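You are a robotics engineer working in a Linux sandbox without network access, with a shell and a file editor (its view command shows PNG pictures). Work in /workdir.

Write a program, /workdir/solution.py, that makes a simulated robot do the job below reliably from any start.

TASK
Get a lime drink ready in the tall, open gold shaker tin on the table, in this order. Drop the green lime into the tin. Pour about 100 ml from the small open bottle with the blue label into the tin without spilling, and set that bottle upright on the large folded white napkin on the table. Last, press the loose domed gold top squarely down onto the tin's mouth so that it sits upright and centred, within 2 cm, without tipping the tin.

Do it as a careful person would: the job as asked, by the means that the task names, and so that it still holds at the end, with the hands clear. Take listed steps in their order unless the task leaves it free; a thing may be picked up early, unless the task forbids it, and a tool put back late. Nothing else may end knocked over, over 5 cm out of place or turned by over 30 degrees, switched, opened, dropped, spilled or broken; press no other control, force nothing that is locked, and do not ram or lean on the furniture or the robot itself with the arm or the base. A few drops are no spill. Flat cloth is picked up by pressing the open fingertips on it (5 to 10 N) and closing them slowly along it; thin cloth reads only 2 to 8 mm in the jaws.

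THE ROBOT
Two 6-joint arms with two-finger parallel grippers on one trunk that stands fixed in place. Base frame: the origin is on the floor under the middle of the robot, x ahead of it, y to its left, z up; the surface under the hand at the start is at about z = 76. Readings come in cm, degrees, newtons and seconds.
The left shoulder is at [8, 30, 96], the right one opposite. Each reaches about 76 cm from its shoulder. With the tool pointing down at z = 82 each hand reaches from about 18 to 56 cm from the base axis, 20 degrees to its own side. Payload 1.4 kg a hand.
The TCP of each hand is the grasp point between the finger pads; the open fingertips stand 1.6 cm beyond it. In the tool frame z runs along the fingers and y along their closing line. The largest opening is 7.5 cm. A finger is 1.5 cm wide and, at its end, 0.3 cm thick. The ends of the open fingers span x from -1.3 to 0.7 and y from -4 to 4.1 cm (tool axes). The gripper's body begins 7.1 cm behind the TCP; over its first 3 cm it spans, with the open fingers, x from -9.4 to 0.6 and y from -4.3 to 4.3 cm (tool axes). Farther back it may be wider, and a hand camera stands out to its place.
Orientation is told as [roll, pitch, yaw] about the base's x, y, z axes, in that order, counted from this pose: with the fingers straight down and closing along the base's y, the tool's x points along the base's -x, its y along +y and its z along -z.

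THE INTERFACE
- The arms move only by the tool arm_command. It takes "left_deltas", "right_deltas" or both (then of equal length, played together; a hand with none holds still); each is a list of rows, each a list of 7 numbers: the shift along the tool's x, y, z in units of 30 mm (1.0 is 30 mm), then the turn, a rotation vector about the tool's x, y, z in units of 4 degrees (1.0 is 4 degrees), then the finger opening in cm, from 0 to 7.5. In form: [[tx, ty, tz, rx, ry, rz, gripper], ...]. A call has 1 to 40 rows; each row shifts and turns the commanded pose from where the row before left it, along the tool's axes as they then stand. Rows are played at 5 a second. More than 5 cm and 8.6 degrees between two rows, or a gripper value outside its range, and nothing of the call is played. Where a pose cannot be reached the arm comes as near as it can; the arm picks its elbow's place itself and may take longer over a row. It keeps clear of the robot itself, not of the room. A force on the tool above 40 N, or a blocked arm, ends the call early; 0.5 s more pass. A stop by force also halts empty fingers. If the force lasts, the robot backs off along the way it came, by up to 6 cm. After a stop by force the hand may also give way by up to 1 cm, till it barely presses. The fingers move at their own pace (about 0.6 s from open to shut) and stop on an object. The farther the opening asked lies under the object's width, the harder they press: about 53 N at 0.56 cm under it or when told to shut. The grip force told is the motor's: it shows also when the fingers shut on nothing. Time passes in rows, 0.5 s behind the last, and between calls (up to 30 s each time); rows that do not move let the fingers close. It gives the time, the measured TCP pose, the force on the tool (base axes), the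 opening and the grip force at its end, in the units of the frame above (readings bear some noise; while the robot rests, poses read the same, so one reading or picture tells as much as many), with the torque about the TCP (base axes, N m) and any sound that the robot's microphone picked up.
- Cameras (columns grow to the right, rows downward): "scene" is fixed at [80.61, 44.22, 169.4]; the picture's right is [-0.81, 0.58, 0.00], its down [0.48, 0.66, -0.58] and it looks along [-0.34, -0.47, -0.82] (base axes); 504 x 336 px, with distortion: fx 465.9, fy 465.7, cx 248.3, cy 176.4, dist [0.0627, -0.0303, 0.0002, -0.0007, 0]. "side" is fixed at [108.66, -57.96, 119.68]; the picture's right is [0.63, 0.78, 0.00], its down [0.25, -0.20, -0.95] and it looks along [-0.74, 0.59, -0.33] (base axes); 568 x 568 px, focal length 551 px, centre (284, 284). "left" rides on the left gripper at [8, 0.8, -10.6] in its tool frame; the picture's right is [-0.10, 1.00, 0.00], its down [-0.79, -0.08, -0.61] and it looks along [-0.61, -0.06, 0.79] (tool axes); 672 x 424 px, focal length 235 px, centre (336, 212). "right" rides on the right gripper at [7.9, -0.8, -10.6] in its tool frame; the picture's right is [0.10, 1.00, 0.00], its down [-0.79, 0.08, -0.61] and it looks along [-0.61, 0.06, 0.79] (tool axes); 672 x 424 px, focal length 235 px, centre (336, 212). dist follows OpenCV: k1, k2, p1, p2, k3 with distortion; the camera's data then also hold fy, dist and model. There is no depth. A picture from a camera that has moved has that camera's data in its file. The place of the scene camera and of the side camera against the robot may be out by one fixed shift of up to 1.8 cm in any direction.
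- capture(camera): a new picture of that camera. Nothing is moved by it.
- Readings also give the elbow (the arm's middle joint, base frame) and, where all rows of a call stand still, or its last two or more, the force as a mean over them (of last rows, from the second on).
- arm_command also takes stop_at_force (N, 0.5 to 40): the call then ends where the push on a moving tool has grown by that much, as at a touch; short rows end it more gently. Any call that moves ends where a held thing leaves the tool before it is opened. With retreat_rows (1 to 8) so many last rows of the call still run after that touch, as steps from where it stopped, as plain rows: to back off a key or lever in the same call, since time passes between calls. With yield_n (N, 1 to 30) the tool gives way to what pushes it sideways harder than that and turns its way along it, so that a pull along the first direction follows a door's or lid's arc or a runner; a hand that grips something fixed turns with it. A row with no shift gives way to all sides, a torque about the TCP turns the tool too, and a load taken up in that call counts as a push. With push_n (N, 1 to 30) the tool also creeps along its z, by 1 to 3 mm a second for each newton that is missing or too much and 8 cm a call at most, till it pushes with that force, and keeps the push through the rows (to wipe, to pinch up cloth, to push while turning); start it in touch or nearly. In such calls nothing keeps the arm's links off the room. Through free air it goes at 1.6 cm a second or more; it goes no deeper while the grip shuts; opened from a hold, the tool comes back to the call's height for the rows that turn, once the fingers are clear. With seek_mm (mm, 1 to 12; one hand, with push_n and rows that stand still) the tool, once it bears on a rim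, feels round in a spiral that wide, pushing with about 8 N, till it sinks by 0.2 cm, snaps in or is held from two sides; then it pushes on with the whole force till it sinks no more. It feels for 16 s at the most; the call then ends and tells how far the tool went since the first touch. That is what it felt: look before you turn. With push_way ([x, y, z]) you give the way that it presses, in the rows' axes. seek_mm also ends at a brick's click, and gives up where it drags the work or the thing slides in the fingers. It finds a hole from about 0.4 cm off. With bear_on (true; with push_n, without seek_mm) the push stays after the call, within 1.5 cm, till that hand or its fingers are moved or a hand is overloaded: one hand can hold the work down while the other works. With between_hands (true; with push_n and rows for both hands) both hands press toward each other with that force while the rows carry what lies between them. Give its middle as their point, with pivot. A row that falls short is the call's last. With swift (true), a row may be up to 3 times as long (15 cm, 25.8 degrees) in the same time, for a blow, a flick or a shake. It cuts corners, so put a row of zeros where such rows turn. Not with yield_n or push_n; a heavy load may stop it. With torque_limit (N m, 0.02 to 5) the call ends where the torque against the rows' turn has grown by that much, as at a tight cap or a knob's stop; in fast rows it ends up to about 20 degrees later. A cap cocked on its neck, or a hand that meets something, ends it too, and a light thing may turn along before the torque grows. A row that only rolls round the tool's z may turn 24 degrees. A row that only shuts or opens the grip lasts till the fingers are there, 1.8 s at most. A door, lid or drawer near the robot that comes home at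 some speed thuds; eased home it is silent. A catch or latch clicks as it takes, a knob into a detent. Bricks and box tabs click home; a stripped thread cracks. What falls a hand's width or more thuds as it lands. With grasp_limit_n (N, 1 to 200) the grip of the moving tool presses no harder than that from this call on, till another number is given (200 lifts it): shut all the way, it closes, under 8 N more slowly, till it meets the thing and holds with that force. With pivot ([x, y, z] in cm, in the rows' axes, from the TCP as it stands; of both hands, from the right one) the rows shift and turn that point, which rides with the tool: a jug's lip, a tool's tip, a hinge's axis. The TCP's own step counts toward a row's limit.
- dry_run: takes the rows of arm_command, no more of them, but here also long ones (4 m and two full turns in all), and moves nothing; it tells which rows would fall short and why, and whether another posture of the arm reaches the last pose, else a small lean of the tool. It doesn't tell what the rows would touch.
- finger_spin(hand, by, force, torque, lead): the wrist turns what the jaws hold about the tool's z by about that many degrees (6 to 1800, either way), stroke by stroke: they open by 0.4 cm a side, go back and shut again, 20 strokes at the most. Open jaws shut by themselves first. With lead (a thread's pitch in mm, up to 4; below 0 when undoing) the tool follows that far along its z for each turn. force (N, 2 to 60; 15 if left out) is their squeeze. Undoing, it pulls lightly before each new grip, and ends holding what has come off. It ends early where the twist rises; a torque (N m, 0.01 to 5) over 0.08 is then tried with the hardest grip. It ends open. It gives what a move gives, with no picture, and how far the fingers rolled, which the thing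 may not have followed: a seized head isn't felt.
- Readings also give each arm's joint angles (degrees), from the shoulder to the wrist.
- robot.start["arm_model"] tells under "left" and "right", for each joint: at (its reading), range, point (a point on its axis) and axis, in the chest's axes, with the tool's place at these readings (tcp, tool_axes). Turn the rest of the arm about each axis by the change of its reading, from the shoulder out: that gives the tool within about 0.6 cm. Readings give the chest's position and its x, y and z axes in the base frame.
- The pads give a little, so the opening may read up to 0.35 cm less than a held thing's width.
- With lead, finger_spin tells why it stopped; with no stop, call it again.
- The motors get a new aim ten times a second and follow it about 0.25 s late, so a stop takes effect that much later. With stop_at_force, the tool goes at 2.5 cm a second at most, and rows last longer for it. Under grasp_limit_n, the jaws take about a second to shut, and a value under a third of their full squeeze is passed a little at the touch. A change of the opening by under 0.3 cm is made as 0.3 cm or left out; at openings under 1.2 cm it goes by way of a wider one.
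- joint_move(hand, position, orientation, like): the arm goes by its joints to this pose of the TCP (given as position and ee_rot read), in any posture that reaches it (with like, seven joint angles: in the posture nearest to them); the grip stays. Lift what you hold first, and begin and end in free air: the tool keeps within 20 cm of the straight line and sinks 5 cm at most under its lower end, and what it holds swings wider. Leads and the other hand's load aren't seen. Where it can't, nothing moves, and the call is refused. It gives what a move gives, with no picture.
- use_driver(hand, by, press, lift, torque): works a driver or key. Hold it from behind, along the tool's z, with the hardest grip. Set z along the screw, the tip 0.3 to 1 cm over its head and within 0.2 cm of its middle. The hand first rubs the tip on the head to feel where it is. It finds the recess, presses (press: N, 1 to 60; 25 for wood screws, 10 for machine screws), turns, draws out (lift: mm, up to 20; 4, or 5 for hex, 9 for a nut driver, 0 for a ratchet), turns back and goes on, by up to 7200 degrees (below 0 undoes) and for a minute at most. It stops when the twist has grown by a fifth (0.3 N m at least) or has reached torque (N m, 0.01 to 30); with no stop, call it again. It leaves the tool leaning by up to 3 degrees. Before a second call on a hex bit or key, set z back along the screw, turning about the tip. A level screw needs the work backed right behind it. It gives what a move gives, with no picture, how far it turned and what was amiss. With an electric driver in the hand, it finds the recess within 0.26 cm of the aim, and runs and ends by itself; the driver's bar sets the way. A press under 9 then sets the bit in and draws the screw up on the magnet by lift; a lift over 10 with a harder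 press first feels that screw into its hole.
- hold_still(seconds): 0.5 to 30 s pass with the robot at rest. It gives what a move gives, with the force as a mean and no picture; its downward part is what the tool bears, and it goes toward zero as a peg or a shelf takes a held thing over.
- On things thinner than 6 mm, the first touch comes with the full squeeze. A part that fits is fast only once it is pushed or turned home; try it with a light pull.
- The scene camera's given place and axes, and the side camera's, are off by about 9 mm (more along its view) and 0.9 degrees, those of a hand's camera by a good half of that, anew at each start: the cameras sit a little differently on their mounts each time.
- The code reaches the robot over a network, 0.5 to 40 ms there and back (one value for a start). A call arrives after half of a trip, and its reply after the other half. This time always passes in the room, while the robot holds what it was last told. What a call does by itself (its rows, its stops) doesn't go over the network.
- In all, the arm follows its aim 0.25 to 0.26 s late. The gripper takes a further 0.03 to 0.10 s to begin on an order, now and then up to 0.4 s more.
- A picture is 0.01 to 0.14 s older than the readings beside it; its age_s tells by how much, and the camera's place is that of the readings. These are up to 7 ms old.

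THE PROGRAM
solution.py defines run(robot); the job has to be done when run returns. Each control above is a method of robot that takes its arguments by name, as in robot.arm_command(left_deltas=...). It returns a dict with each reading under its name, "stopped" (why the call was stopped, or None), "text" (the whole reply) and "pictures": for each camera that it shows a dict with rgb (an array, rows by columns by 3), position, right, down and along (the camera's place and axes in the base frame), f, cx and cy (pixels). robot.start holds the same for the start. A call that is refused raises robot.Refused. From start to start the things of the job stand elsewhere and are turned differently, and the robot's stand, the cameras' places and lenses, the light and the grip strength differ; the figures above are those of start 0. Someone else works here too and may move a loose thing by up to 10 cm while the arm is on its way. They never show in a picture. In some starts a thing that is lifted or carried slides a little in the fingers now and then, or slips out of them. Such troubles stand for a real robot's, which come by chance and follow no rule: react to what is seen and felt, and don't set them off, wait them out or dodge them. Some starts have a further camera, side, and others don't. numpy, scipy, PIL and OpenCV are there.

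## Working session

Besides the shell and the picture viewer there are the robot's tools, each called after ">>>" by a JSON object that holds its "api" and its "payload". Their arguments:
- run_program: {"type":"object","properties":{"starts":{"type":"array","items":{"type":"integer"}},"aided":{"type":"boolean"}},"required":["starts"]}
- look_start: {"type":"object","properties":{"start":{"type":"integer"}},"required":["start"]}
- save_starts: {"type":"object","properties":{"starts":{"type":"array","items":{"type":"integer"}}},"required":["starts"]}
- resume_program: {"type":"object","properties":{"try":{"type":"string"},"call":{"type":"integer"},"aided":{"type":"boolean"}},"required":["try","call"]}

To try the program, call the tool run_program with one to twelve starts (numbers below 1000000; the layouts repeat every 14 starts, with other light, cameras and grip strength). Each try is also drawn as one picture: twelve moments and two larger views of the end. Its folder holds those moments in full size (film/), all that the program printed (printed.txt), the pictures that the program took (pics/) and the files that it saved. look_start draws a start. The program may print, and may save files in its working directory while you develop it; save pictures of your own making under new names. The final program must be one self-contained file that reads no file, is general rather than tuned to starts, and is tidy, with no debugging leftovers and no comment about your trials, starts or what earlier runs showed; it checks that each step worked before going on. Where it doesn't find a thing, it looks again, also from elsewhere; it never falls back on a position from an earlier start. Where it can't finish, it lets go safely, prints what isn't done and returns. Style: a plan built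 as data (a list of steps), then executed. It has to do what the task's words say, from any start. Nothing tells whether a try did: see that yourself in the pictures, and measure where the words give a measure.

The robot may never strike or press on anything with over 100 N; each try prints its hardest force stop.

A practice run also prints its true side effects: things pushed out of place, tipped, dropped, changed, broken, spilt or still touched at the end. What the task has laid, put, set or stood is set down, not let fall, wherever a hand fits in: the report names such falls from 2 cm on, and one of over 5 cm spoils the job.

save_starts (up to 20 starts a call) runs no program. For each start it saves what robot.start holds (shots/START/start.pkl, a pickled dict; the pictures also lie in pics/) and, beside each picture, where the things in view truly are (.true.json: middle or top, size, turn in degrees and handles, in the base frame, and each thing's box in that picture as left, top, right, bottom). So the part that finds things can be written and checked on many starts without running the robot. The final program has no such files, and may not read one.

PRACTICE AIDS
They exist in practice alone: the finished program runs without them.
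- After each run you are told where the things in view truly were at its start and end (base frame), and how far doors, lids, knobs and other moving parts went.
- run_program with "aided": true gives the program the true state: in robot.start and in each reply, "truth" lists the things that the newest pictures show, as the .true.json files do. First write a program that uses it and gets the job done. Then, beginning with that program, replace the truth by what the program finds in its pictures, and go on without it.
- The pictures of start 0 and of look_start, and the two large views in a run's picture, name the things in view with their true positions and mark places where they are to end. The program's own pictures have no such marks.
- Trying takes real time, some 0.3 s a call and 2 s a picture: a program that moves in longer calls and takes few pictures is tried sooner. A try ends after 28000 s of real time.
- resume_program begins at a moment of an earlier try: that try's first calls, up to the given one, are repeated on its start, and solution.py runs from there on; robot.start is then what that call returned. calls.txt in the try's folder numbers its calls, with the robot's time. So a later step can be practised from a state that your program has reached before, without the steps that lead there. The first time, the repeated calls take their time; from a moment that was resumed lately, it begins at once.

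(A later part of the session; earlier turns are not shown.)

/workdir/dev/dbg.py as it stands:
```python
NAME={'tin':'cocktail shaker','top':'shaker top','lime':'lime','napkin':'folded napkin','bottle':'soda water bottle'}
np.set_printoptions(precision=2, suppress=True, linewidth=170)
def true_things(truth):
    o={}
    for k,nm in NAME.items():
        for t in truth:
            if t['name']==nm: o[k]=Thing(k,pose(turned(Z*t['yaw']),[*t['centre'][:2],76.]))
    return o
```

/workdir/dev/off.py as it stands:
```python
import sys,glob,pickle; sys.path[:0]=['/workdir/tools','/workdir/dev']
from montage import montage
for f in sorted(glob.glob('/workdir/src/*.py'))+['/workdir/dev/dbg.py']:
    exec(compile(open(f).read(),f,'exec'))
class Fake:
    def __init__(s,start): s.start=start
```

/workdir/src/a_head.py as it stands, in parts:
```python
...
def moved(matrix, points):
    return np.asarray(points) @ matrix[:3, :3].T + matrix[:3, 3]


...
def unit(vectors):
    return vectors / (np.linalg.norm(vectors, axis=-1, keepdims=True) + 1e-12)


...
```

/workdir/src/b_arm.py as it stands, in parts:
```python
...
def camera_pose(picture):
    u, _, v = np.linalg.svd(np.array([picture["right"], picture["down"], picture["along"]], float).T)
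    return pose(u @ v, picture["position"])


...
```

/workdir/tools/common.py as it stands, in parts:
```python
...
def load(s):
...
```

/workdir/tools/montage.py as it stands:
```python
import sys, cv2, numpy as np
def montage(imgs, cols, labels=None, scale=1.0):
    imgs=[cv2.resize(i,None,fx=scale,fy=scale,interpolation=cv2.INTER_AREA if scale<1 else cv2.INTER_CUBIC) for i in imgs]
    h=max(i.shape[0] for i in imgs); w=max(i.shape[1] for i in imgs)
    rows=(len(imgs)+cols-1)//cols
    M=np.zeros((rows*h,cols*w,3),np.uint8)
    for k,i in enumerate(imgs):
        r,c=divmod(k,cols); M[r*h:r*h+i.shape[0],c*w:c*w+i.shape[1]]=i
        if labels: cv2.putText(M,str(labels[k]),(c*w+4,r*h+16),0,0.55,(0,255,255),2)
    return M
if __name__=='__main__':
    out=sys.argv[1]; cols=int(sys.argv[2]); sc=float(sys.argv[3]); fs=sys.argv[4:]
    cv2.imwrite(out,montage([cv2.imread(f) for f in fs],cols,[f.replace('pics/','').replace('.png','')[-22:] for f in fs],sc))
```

>>> {"api": "run_program", "payload": {"starts": [22,23,24,25,26,27,28,29,30,31,32,33], "aided": true}}

```text
start 22: the program ran to its end; ended at 56 s after 30 calls; force stops 0; side effects: none; picture: runs/008_start22/film.png
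truly, at the start (base frame, cm): lime middle [42.8, 4.9, 78.3], turned 28.0 degrees; cocktail shaker middle [52.0, 5.0, 83.1], turned -90.0 degrees; soda water bottle middle [42.1, -16.6, 84.1], turned 48.0 degrees; folded napkin middle [70.5, -3.1, 76.3], turned -164.0 degrees; shaker top middle [53.4, 26.3, 80.6], turned -127.0 degrees; dip dish middle [67.0, -31.0, 78.0], turned -90.0 degrees; record brush middle [69.0, 35.0, 77.1], turned -98.0 degrees; tumbler middle [68.0, -46.0, 80.6], turned -90.0 degrees; coaster middle [69.0, 49.0, 76.3], turned -80.0 degrees; wine glass middle [81.0, -41.0, 86.2], turned -90.0 degrees; coaster middle [69.0, 61.0, 76.3], turned -90.0 degrees
truly, at the end (base frame, cm): lime middle [42.8, 4.9, 78.3], turned 28.0 degrees; cocktail shaker middle [52.0, 5.0, 83.1], turned -90.0 degrees; soda water bottle middle [42.1, -16.6, 84.1], turned 48.0 degrees; folded napkin middle [70.5, -3.1, 76.3], turned -164.0 degrees; shaker top middle [53.4, 26.3, 80.6], turned -127.0 degrees

start 23: the program ran to its end; ended at 46 s after 28 calls; force stops 0; side effects: none; picture: runs/008_start23/film.png
truly, at the start (base frame, cm): lime middle [48.7, 18.7, 78.3], turned -115.0 degrees; cocktail shaker middle [54.8, -2.7, 83.1], turned 158.0 degrees; soda water bottle middle [44.9, -18.0, 84.1], turned -142.0 degrees; folded napkin middle [74.2, -13.9, 76.3], turned 125.0 degrees; shaker top middle [62.0, 14.1, 80.6], turned 2.0 degrees; dip dish middle [72.0, -36.0, 78.0], turned -90.0 degrees; record brush middle [74.0, 30.0, 77.1], turned -98.0 degrees; coaster middle [74.0, 44.0, 76.3], turned -80.0 degrees; tumbler middle [73.0, -51.0, 80.6], turned -90.0 degrees
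truly, at the end (base frame, cm): lime middle [48.7, 18.7, 78.3], turned -115.0 degrees; cocktail shaker middle [54.8, -2.7, 83.1], turned 158.0 degrees; soda water bottle middle [44.9, -18.0, 84.1], turned -142.0 degrees; folded napkin middle [74.2, -13.9, 76.3], turned 125.0 degrees; shaker top middle [62.0, 14.1, 80.6], turned 2.0 degrees
truly, parts that move: right table drawer slides from 0 (shut) to 330 (open) mm: 0 at the start, 0 to 0 on the way, 0 at the end; middle table drawer slides from 0 (shut) to 330 (open) mm: 0 at the start, 0 to 0 on the way, 0 at the end

start 24: the program ran to its end; ended at 51 s after 30 calls; force stops 0; side effects: none; picture: runs/008_start24/film.png
truly, at the start (base frame, cm): lime middle [42.8, 10.6, 78.3], turned 100.0 degrees; cocktail shaker middle [46.1, -9.0, 83.1], turned 79.0 degrees; soda water bottle middle [46.1, -24.6, 84.1], turned 159.0 degrees; folded napkin middle [68.6, -16.6, 76.3], turned -133.0 degrees; shaker top middle [57.7, 7.8, 80.6], turned -123.0 degrees; record brush middle [69.0, 25.0, 77.1], turned -98.0 degrees; coaster middle [69.0, 39.0, 76.3], turned -80.0 degrees; coaster middle [69.0, 51.0, 76.3], turned -90.0 degrees; dip dish middle [67.0, -41.0, 78.0], turned -90.0 degrees; middle table drawer middle [56.3, -5.0, 63.9], slid to 0.0 (shut 0.0, open 33.0)
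truly, at the end (base frame, cm): lime middle [42.8, 10.6, 78.3], turned 100.0 degrees; cocktail shaker middle [46.1, -9.0, 83.1], turned 79.0 degrees; soda water bottle middle [46.1, -24.6, 84.1], turned 159.0 degrees; folded napkin middle [68.6, -16.6, 76.3], turned -133.0 degrees; shaker top middle [57.7, 7.8, 80.6], turned -123.0 degrees
truly, parts that move: middle table drawer slides from 0 (shut) to 330 (open) mm: 0 at the start, 0 to 0 on the way, 0 at the end

start 25: the program ran to its end; ended at 58 s after 30 calls; force stops 0; side effects: none; picture: runs/008_start25/film.png
truly, at the start (base frame, cm): lime middle [41.0, 21.6, 78.3], turned 139.0 degrees; cocktail shaker middle [45.5, 0.6, 83.1], turned -18.0 degrees; soda water bottle middle [39.6, -24.8, 84.1], turned -121.0 degrees; folded napkin middle [63.7, -8.5, 76.3], turned -147.0 degrees; shaker top middle [62.9, 10.5, 80.6], turned -78.0 degrees; record brush middle [69.0, 30.0, 77.1], turned -98.0 degrees; coaster middle [69.0, 44.0, 76.3], turned -80.0 degrees; dip dish middle [67.0, -36.0, 78.0], turned -90.0 degrees; coaster middle [69.0, 56.0, 76.3], turned -90.0 degrees; middle table drawer middle [56.3, 0.0, 63.9], slid to 0.0 (shut 0.0, open 33.0); tumbler middle [68.0, -51.0, 80.6], turned -90.0 degrees
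truly, at the end (base frame, cm): lime middle [41.0, 21.6, 78.3], turned 139.0 degrees; cocktail shaker middle [45.5, 0.6, 83.1], turned -18.0 degrees; soda water bottle middle [39.6, -24.8, 84.1], turned -121.0 degrees; folded napkin middle [63.7, -8.5, 76.3], turned -147.0 degrees; shaker top middle [62.9, 10.5, 80.6], turned -78.0 degrees
truly, parts that move: middle table drawer slides from 0 (shut) to 330 (open) mm: 0 at the start, 0 to 0 on the way, 0 at the end

start 26: the program ran to its end; ended at 48 s after 30 calls; force stops 0; side effects: none; picture: runs/008_start26/film.png
truly, at the start (base frame, cm): lime middle [47.6, 23.5, 78.3], turned 35.0 degrees; cocktail shaker middle [63.9, -0.4, 83.1], turned -165.0 degrees; soda water bottle middle [49.5, -4.2, 84.1], turned 161.0 degrees; folded napkin middle [69.0, -20.0, 76.3], turned -90.0 degrees; shaker top middle [66.0, 14.2, 80.6], turned 142.0 degrees; dip dish middle [72.0, -36.0, 78.0], turned -90.0 degrees; record brush middle [74.0, 30.0, 77.1], turned -98.0 degrees; coaster middle [74.0, 44.0, 76.3], turned -80.0 degrees; tumbler middle [73.0, -51.0, 80.6], turned -90.0 degrees; coaster middle [74.0, 56.0, 76.3], turned -90.0 degrees
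truly, at the end (base frame, cm): lime middle [47.6, 23.5, 78.3], turned 35.0 degrees; cocktail shaker middle [63.9, -0.4, 83.1], turned -165.0 degrees; soda water bottle middle [49.5, -4.2, 84.1], turned 161.0 degrees; folded napkin middle [69.0, -20.0, 76.3], turned -90.0 degrees; shaker top middle [66.0, 14.2, 80.6], turned 142.0 degrees
truly, parts that move: right table drawer slides from 0 (shut) to 330 (open) mm: 0 at the start, 0 to 0 on the way, 0 at the end; middle table drawer slides from 0 (shut) to 330 (open) mm: 0 at the start, 0 to 0 on the way, 0 at the end

start 27: the program ran to its end; ended at 42 s after 26 calls; force stops 0; side effects: none; picture: runs/008_start27/film.png
truly, at the start (base frame, cm): lime middle [46.3, 1.1, 78.3], turned -50.0 degrees; cocktail shaker middle [54.8, -16.9, 83.1], turned -38.0 degrees; soda water bottle middle [54.6, -33.0, 84.1], turned 8.0 degrees; folded napkin middle [78.1, -19.0, 76.3], turned 83.0 degrees; shaker top middle [51.1, 18.5, 80.6], turned 154.0 degrees; dip dish middle [72.0, -41.0, 78.0], turned -90.0 degrees; record brush middle [74.0, 25.0, 77.1], turned -98.0 degrees; coaster middle [74.0, 39.0, 76.3], turned -80.0 degrees; coaster middle [74.0, 51.0, 76.3], turned -90.0 degrees; tumbler middle [73.0, -56.0, 80.6], turned -90.0 degrees
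truly, at the end (base frame, cm): lime middle [46.3, 1.1, 78.3], turned -50.0 degrees; cocktail shaker middle [54.8, -16.9, 83.1], turned -38.0 degrees; soda water bottle middle [54.6, -33.0, 84.1], turned 8.0 degrees; folded napkin middle [78.1, -19.0, 76.3], turned 83.0 degrees; shaker top middle [51.1, 18.5, 80.6], turned 154.0 degrees
truly, parts that move: middle table drawer slides from 0 (shut) to 330 (open) mm: 0 at the start, 0 to 0 on the way, 0 at the end

start 28: the program ran to its end; ended at 46 s after 30 calls; force stops 0; side effects: none; picture: runs/008_start28/film.png
truly, at the start (base frame, cm): lime middle [51.0, 6.4, 78.3], turned 76.0 degrees; cocktail shaker middle [62.5, 4.5, 83.1], turned 108.0 degrees; soda water bottle middle [48.7, -12.5, 84.1], turned 171.0 degrees; folded napkin middle [64.0, -15.0, 76.3], turned -90.0 degrees; shaker top middle [44.0, 29.8, 80.6], turned -12.0 degrees; dip dish middle [67.0, -31.0, 78.0], turned -90.0 degrees; record brush middle [69.0, 35.0, 77.1], turned -98.0 degrees; tumbler middle [68.0, -46.0, 80.6], turned -90.0 degrees; coaster middle [69.0, 49.0, 76.3], turned -80.0 degrees; wine glass middle [81.0, -41.0, 86.2], turned -90.0 degrees; coaster middle [69.0, 61.0, 76.3], turned -90.0 degrees
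truly, at the end (base frame, cm): lime middle [51.0, 6.4, 78.3], turned 76.0 degrees; cocktail shaker middle [62.5, 4.5, 83.1], turned 108.0 degrees; soda water bottle middle [48.7, -12.5, 84.1], turned 171.0 degrees; folded napkin middle [64.0, -15.0, 76.3], turned -90.0 degrees; shaker top middle [44.0, 29.8, 80.6], turned -12.0 degrees
truly, parts that move: middle table drawer slides from 0 (shut) to 330 (open) mm: 0 at the start, 0 to 0 on the way, 0 at the end

start 29: the program ran to its end; ended at 49 s after 30 calls; force stops 0; side effects: none; picture: runs/008_start29/film.png
truly, at the start (base frame, cm): lime middle [34.3, 17.2, 78.3], turned -102.0 degrees; cocktail shaker middle [43.4, -4.8, 83.1], turned 151.0 degrees; soda water bottle middle [32.1, -24.5, 84.1], turned 22.0 degrees; folded napkin middle [65.0, -7.2, 76.3], turned 102.0 degrees; shaker top middle [48.9, 22.8, 80.6], turned -60.0 degrees; dip dish middle [62.0, -36.0, 78.0], turned -90.0 degrees; record brush middle [64.0, 30.0, 77.1], turned -98.0 degrees; coaster middle [64.0, 44.0, 76.3], turned -80.0 degrees; tumbler middle [63.0, -51.0, 80.6], turned -90.0 degrees; coaster middle [64.0, 56.0, 76.3], turned -90.0 degrees; foil capsule middle [76.9, -17.9, 97.9], turned 90.0 degrees; wine glass middle [76.0, -46.0, 86.2], turned -90.0 degrees; screw cap middle [77.1, -10.3, 90.0], turned 90.0 degrees; whisky bottle middle [83.5, 26.5, 91.1], turned -102.0 degrees; whisky bottle middle [83.0, 38.5, 94.3], turned -80.0 degrees; screw cap middle [76.2, -17.9, 112.7], turned 90.0 degrees
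truly, at the end (base frame, cm): lime middle [34.3, 17.2, 78.3], turned -102.0 degrees; cocktail shaker middle [43.4, -4.8, 83.1], turned 151.0 degrees; soda water bottle middle [32.1, -24.5, 84.1], turned 22.0 degrees; folded napkin middle [65.0, -7.2, 76.3], turned 102.0 degrees; shaker top middle [48.9, 22.8, 80.6], turned -60.0 degrees; screw cap middle [76.2, -17.9, 112.7], turned 90.0 degrees
truly, parts that move: middle table drawer slides from 0 (shut) to 330 (open) mm: 0 at the start, 0 to 0 on the way, 0 at the end

start 30: the program ran to its end; ended at 58 s after 30 calls; force stops 0; side effects: none; picture: runs/008_start30/film.png
truly, at the start (base frame, cm): lime middle [48.1, 10.6, 78.3], turned 39.0 degrees; cocktail shaker middle [42.9, -6.3, 83.1], turned -60.0 degrees; soda water bottle middle [35.4, -18.2, 84.1], turned -72.0 degrees; folded napkin middle [63.0, -15.3, 76.3], turned -70.0 degrees; shaker top middle [44.4, 21.7, 80.6], turned -83.0 degrees; dip dish middle [62.0, -41.0, 78.0], turned -90.0 degrees; record brush middle [64.0, 25.0, 77.1], turned -98.0 degrees; coaster middle [64.0, 39.0, 76.3], turned -80.0 degrees; coaster middle [64.0, 51.0, 76.3], turned -90.0 degrees; tumbler middle [63.0, -56.0, 80.6], turned -90.0 degrees; foil capsule middle [76.9, -22.9, 97.9], turned 90.0 degrees; screw cap middle [77.1, -15.3, 90.0], turned 90.0 degrees; wine glass middle [76.0, -51.0, 86.2], turned -90.0 degrees; screw cap middle [76.2, -7.6, 97.5], turned 90.0 degrees; whisky bottle middle [83.0, 33.5, 94.3], turned -80.0 degrees; screw cap middle [76.2, -22.9, 112.7], turned 90.0 degrees
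truly, at the end (base frame, cm): lime middle [48.1, 10.6, 78.3], turned 39.0 degrees; cocktail shaker middle [42.9, -6.3, 83.1], turned -60.0 degrees; soda water bottle middle [35.4, -18.2, 84.1], turned -72.0 degrees; folded napkin middle [63.0, -15.3, 76.3], turned -70.0 degrees; shaker top middle [44.4, 21.7, 80.6], turned -83.0 degrees; screw cap middle [76.2, -22.9, 112.7], turned 90.0 degrees
truly, parts that move: middle table drawer slides from 0 (shut) to 330 (open) mm: 0 at the start, 0 to 0 on the way, 0 at the end

start 31: the program ran to its end; ended at 50 s after 30 calls; force stops 0; side effects: none; picture: runs/008_start31/film.png
truly, at the start (base frame, cm): lime middle [34.5, -2.9, 78.3], turned -127.0 degrees; cocktail shaker middle [51.3, -0.1, 83.1], turned 19.0 degrees; soda water bottle middle [41.5, -19.2, 84.1], turned -164.0 degrees; folded napkin middle [69.2, -16.1, 76.3], turned 85.0 degrees; shaker top middle [50.4, 22.4, 80.6], turned 180.0 degrees; dip dish middle [62.0, -36.0, 78.0], turned -90.0 degrees; record brush middle [64.0, 30.0, 77.1], turned -98.0 degrees; coaster middle [64.0, 44.0, 76.3], turned -80.0 degrees; tumbler middle [63.0, -51.0, 80.6], turned -90.0 degrees; coaster middle [64.0, 56.0, 76.3], turned -90.0 degrees; foil capsule middle [76.9, -17.9, 97.9], turned 90.0 degrees; wine glass middle [76.0, -46.0, 86.2], turned -90.0 degrees; screw cap middle [77.1, -10.3, 90.0], turned 90.0 degrees; whisky bottle middle [83.5, 26.5, 91.1], turned -102.0 degrees; whisky bottle middle [83.0, 38.5, 94.3], turned -80.0 degrees
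truly, at the end (base frame, cm): lime middle [34.5, -2.9, 78.3], turned -127.0 degrees; cocktail shaker middle [51.3, -0.1, 83.1], turned 19.0 degrees; soda water bottle middle [41.5, -19.2, 84.1], turned -164.0 degrees; folded napkin middle [69.2, -16.1, 76.3], turned 85.0 degrees; shaker top middle [50.4, 22.4, 80.6], turned 180.0 degrees; screw cap middle [76.2, -17.9, 112.7], turned 90.0 degrees
truly, parts that move: middle table drawer slides from 0 (shut) to 330 (open) mm: 0 at the start, 0 to 0 on the way, 0 at the end

start 32: the program ran to its end; ended at 42 s after 28 calls; force stops 0; side effects: none; picture: runs/008_start32/film.png
truly, at the start (base frame, cm): lime middle [47.3, 15.7, 78.3], turned -131.0 degrees; cocktail shaker middle [48.0, -4.9, 83.1], turned -146.0 degrees; soda water bottle middle [44.0, -20.9, 84.1], turned 54.0 degrees; folded napkin middle [77.0, -18.6, 76.3], turned -161.0 degrees; shaker top middle [60.0, 10.7, 80.6], turned -174.0 degrees; dip dish middle [72.0, -41.0, 78.0], turned -90.0 degrees; record brush middle [74.0, 25.0, 77.1], turned -98.0 degrees; coaster middle [74.0, 39.0, 76.3], turned -80.0 degrees; middle table drawer middle [61.3, -5.0, 63.9], slid to 0.0 (shut 0.0, open 33.0); coaster middle [74.0, 51.0, 76.3], turned -90.0 degrees; tumbler middle [73.0, -56.0, 80.6], turned -90.0 degrees
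truly, at the end (base frame, cm): lime middle [47.3, 15.7, 78.3], turned -131.0 degrees; cocktail shaker middle [48.0, -4.9, 83.1], turned -146.0 degrees; soda water bottle middle [44.0, -20.9, 84.1], turned 54.0 degrees; folded napkin middle [77.0, -18.6, 76.3], turned -161.0 degrees; shaker top middle [60.0, 10.7, 80.6], turned -174.0 degrees
truly, parts that move: middle table drawer slides from 0 (shut) to 330 (open) mm: 0 at the start, 0 to 0 on the way, 0 at the end

start 33: the program ran to its end; ended at 50 s after 30 calls; force stops 0; side effects: none; picture: runs/008_start33/film.png
truly, at the start (base frame, cm): lime middle [41.1, -1.5, 78.3], turned 95.0 degrees; cocktail shaker middle [59.3, 4.1, 83.1], turned -19.0 degrees; soda water bottle middle [52.2, -25.5, 84.1], turned 156.0 degrees; folded napkin middle [72.8, -14.3, 76.3], turned 109.0 degrees; shaker top middle [49.4, 23.8, 80.6], turned -28.0 degrees; dip dish middle [72.0, -36.0, 78.0], turned -90.0 degrees; record brush middle [74.0, 30.0, 77.1], turned -98.0 degrees; coaster middle [74.0, 44.0, 76.3], turned -80.0 degrees; tumbler middle [73.0, -51.0, 80.6], turned -90.0 degrees; coaster middle [74.0, 56.0, 76.3], turned -90.0 degrees
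truly, at the end (base frame, cm): lime middle [41.1, -1.5, 78.3], turned 95.0 degrees; cocktail shaker middle [59.3, 4.1, 83.1], turned -19.0 degrees; soda water bottle middle [52.2, -25.5, 84.1], turned 156.0 degrees; folded napkin middle [72.8, -14.3, 76.3], turned 109.0 degrees; shaker top middle [44.9, 15.4, 80.6], turned -26.0 degrees
truly, parts that move: right table drawer slides from 0 (shut) to 330 (open) mm: 0 at the start, 0 to 0 on the way, 0 at the end; middle table drawer slides from 0 (shut) to 330 (open) mm: 0 at the start, 0 to 0 on the way, 0 at the end
```

```bash
cd /workdir && cat > dev/t10.py <<'E'
exec(open('/workdir/dev/off.py').read())
ims=[];labs=[]
for f in sorted(glob.glob('runs/008_*/log.pkl'))+sorted(glob.glob('runs/007_*/log.pkl')):
    D=pickle.load(open(f,'rb')); T=true_things(D['start']['truth']); c=T['bottle'].place[:3,3]
    n=0
    for l in D['log']:
        if l['hand']!='right' or l['tag']=='napkin': continue
        p=l['pic']; C=camera_pose(p); v=c+Z*8-C[:3,3]; d=np.linalg.norm(v); v/=d; s=unit(np.cross(v,Z)); up=np.cross(s,v)
        uu,vv=np.meshgrid(np.linspace(-7,7,112),np.linspace(12,-12,192)); P=c+Z*8+uu[...,None]*s+vv[...,None]*up
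        Q=moved(np.linalg.inv(C),P); u=(Q[...,:2]/Q[...,2:]*p['f']+[p['cx'],p['cy']]).astype(np.float32)
        ims.append(cv2.remap(p['rgb'][:,:,::-1],u[...,0],u[...,1],cv2.INTER_CUBIC)); labs.append(f[-10:-8]+l['tag'][:2]); n+=1
    while n<6: ims.append(ims[-1]*0); labs.append(''); n+=1
cv2.imwrite('out/m1.png',montage(ims,12,labs))
E
python3 dev/t10.py
```

```text
(no output)
```

View /workdir/out/m1.png

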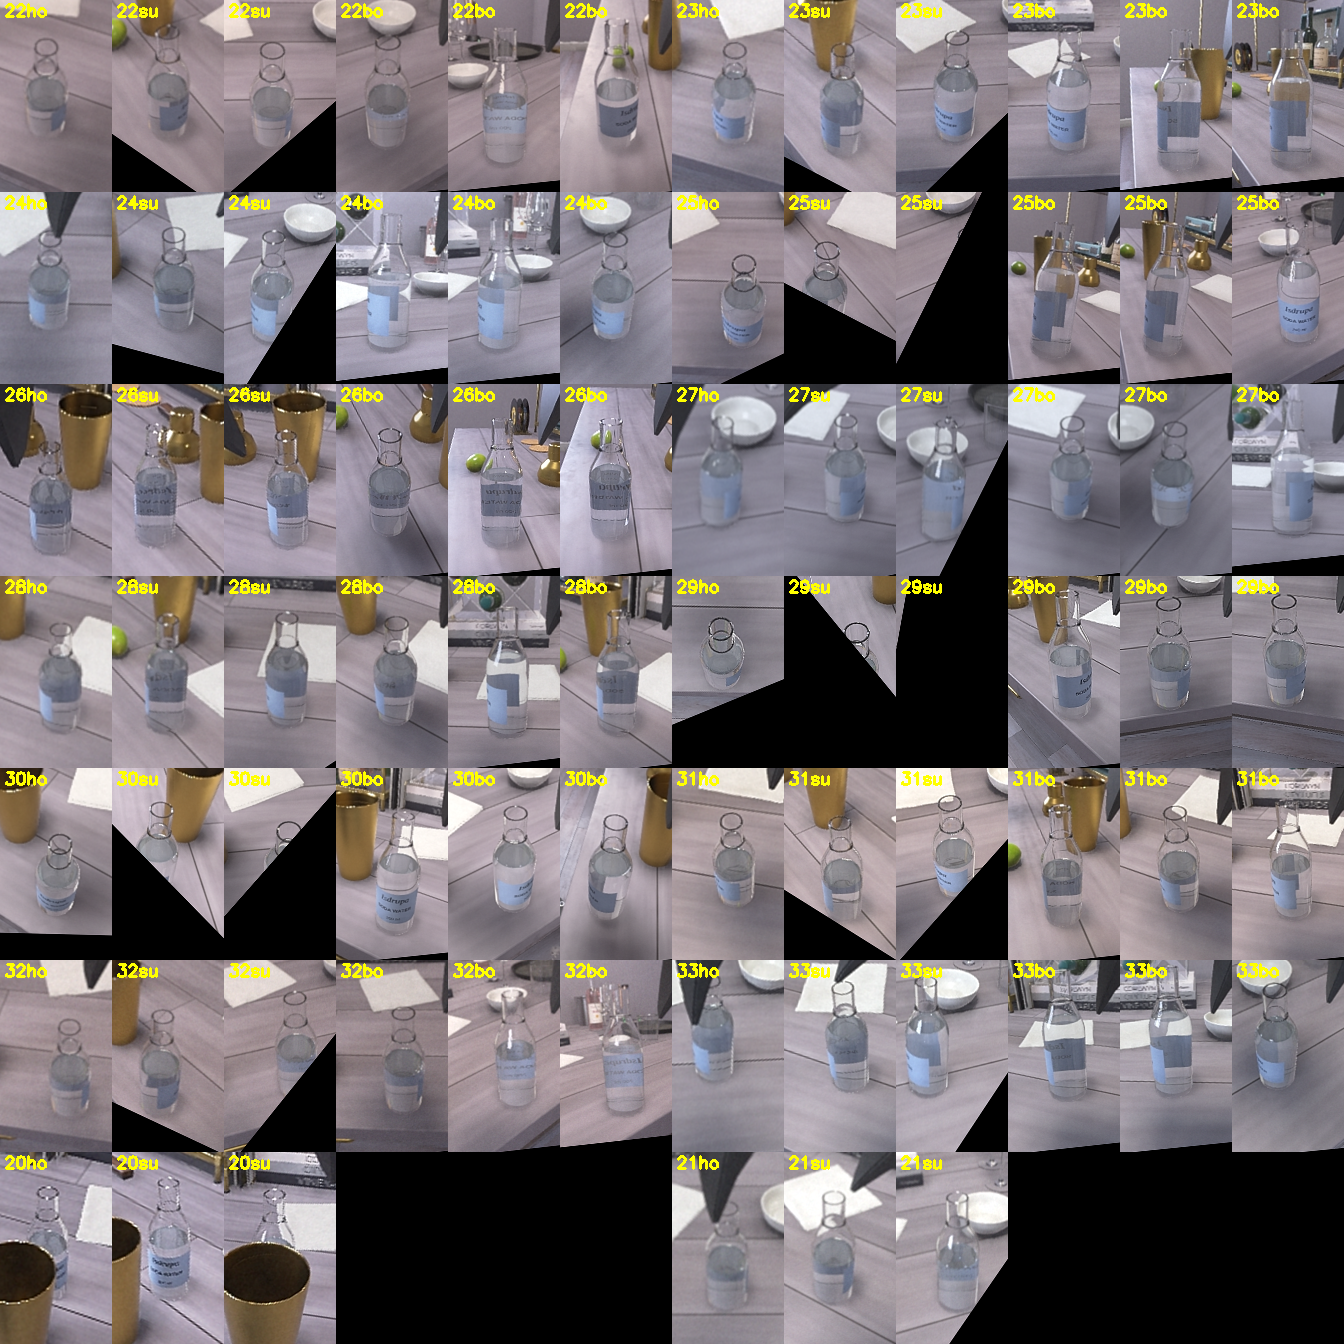

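```bash
cd /workdir && cat > dev/t11.py <<'E'
exec(open('/workdir/dev/off.py').read())
ims=[];labs=[]
for f in sorted(glob.glob('runs/008_*/log.pkl'))[::2]:
    D=pickle.load(open(f,'rb')); T=true_things(D['start']['truth']); c=T['bottle'].place[:3,3]
    ls=[l for l in D['log'] if l['hand']=='right']
    for l in (ls[0],ls[3]):
        p=l['pic']; C=camera_pose(p); rgb=cv2.GaussianBlur(p['rgb'].astype(np.float32),(0,0),1.0)
        g=np.stack(np.meshgrid(np.arange(35,70,1.),np.arange(-35,35,1.),[76.]),-1).reshape(-1,3); Q=moved(np.linalg.inv(C),g); u=(Q[:,:2]/Q[:,2:]*p['f']+[p['cx'],p['cy']]).astype(int)
        ok=(Q[:,2]>1)&(u[:,0]>0)&(u[:,0]<672)&(u[:,1]>0)&(u[:,1]<200); L=np.log(rgb+8); ref=np.median(L[u[ok,1],u[ok,0]]-L[u[ok,1],u[ok,0]][:,1:2],0); L-=ref
        print(f[-10:-8],ref,np.median(rgb[u[ok,1],u[ok,0]],0))
        a=(L[...,1]-L[...,0]); b=(L[...,2]-L[...,0])
        vis=np.clip(np.dstack([128+b*400,128+a*800,128+0*a]),0,255).astype(np.uint8)
        ims+= [p['rgb'][:260,120:560,::-1],np.dstack([np.clip(a*1200+40,0,255).astype(np.uint8)]*3)[:260,120:560]]
cv2.imwrite('out/m1.png',montage(ims,4,None,0.8))
E
python3 dev/t11.py
```

```text
22 [0.11 0.   0.04] [149.27 133.61 139.45]
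22 [0.11 0.   0.04] [139.98 124.79 129.39]
24 [0.03 0.   0.1 ] [145.96 141.72 156.54]
24 [0.04 0.   0.09] [163.87 158.52 175.78]
26 [0.07 0.   0.09] [154.15 143.58 157.48]
26 [0.06 0.   0.1 ] [140.57 131.66 145.09]
28 [0.07 0.   0.05] [153.87 143.29 150.23]
28 [0.07 0.   0.05] [152.62 142.78 150.85]
30 [0.07 0.   0.05] [159.78 147.88 155.17]
30 [0.07 0.   0.05] [165.25 153.11 159.35]
32 [0.1  0.   0.04] [155.95 139.89 144.17]
32 [0.1  0.   0.04] [142.48 127.57 131.67]
```

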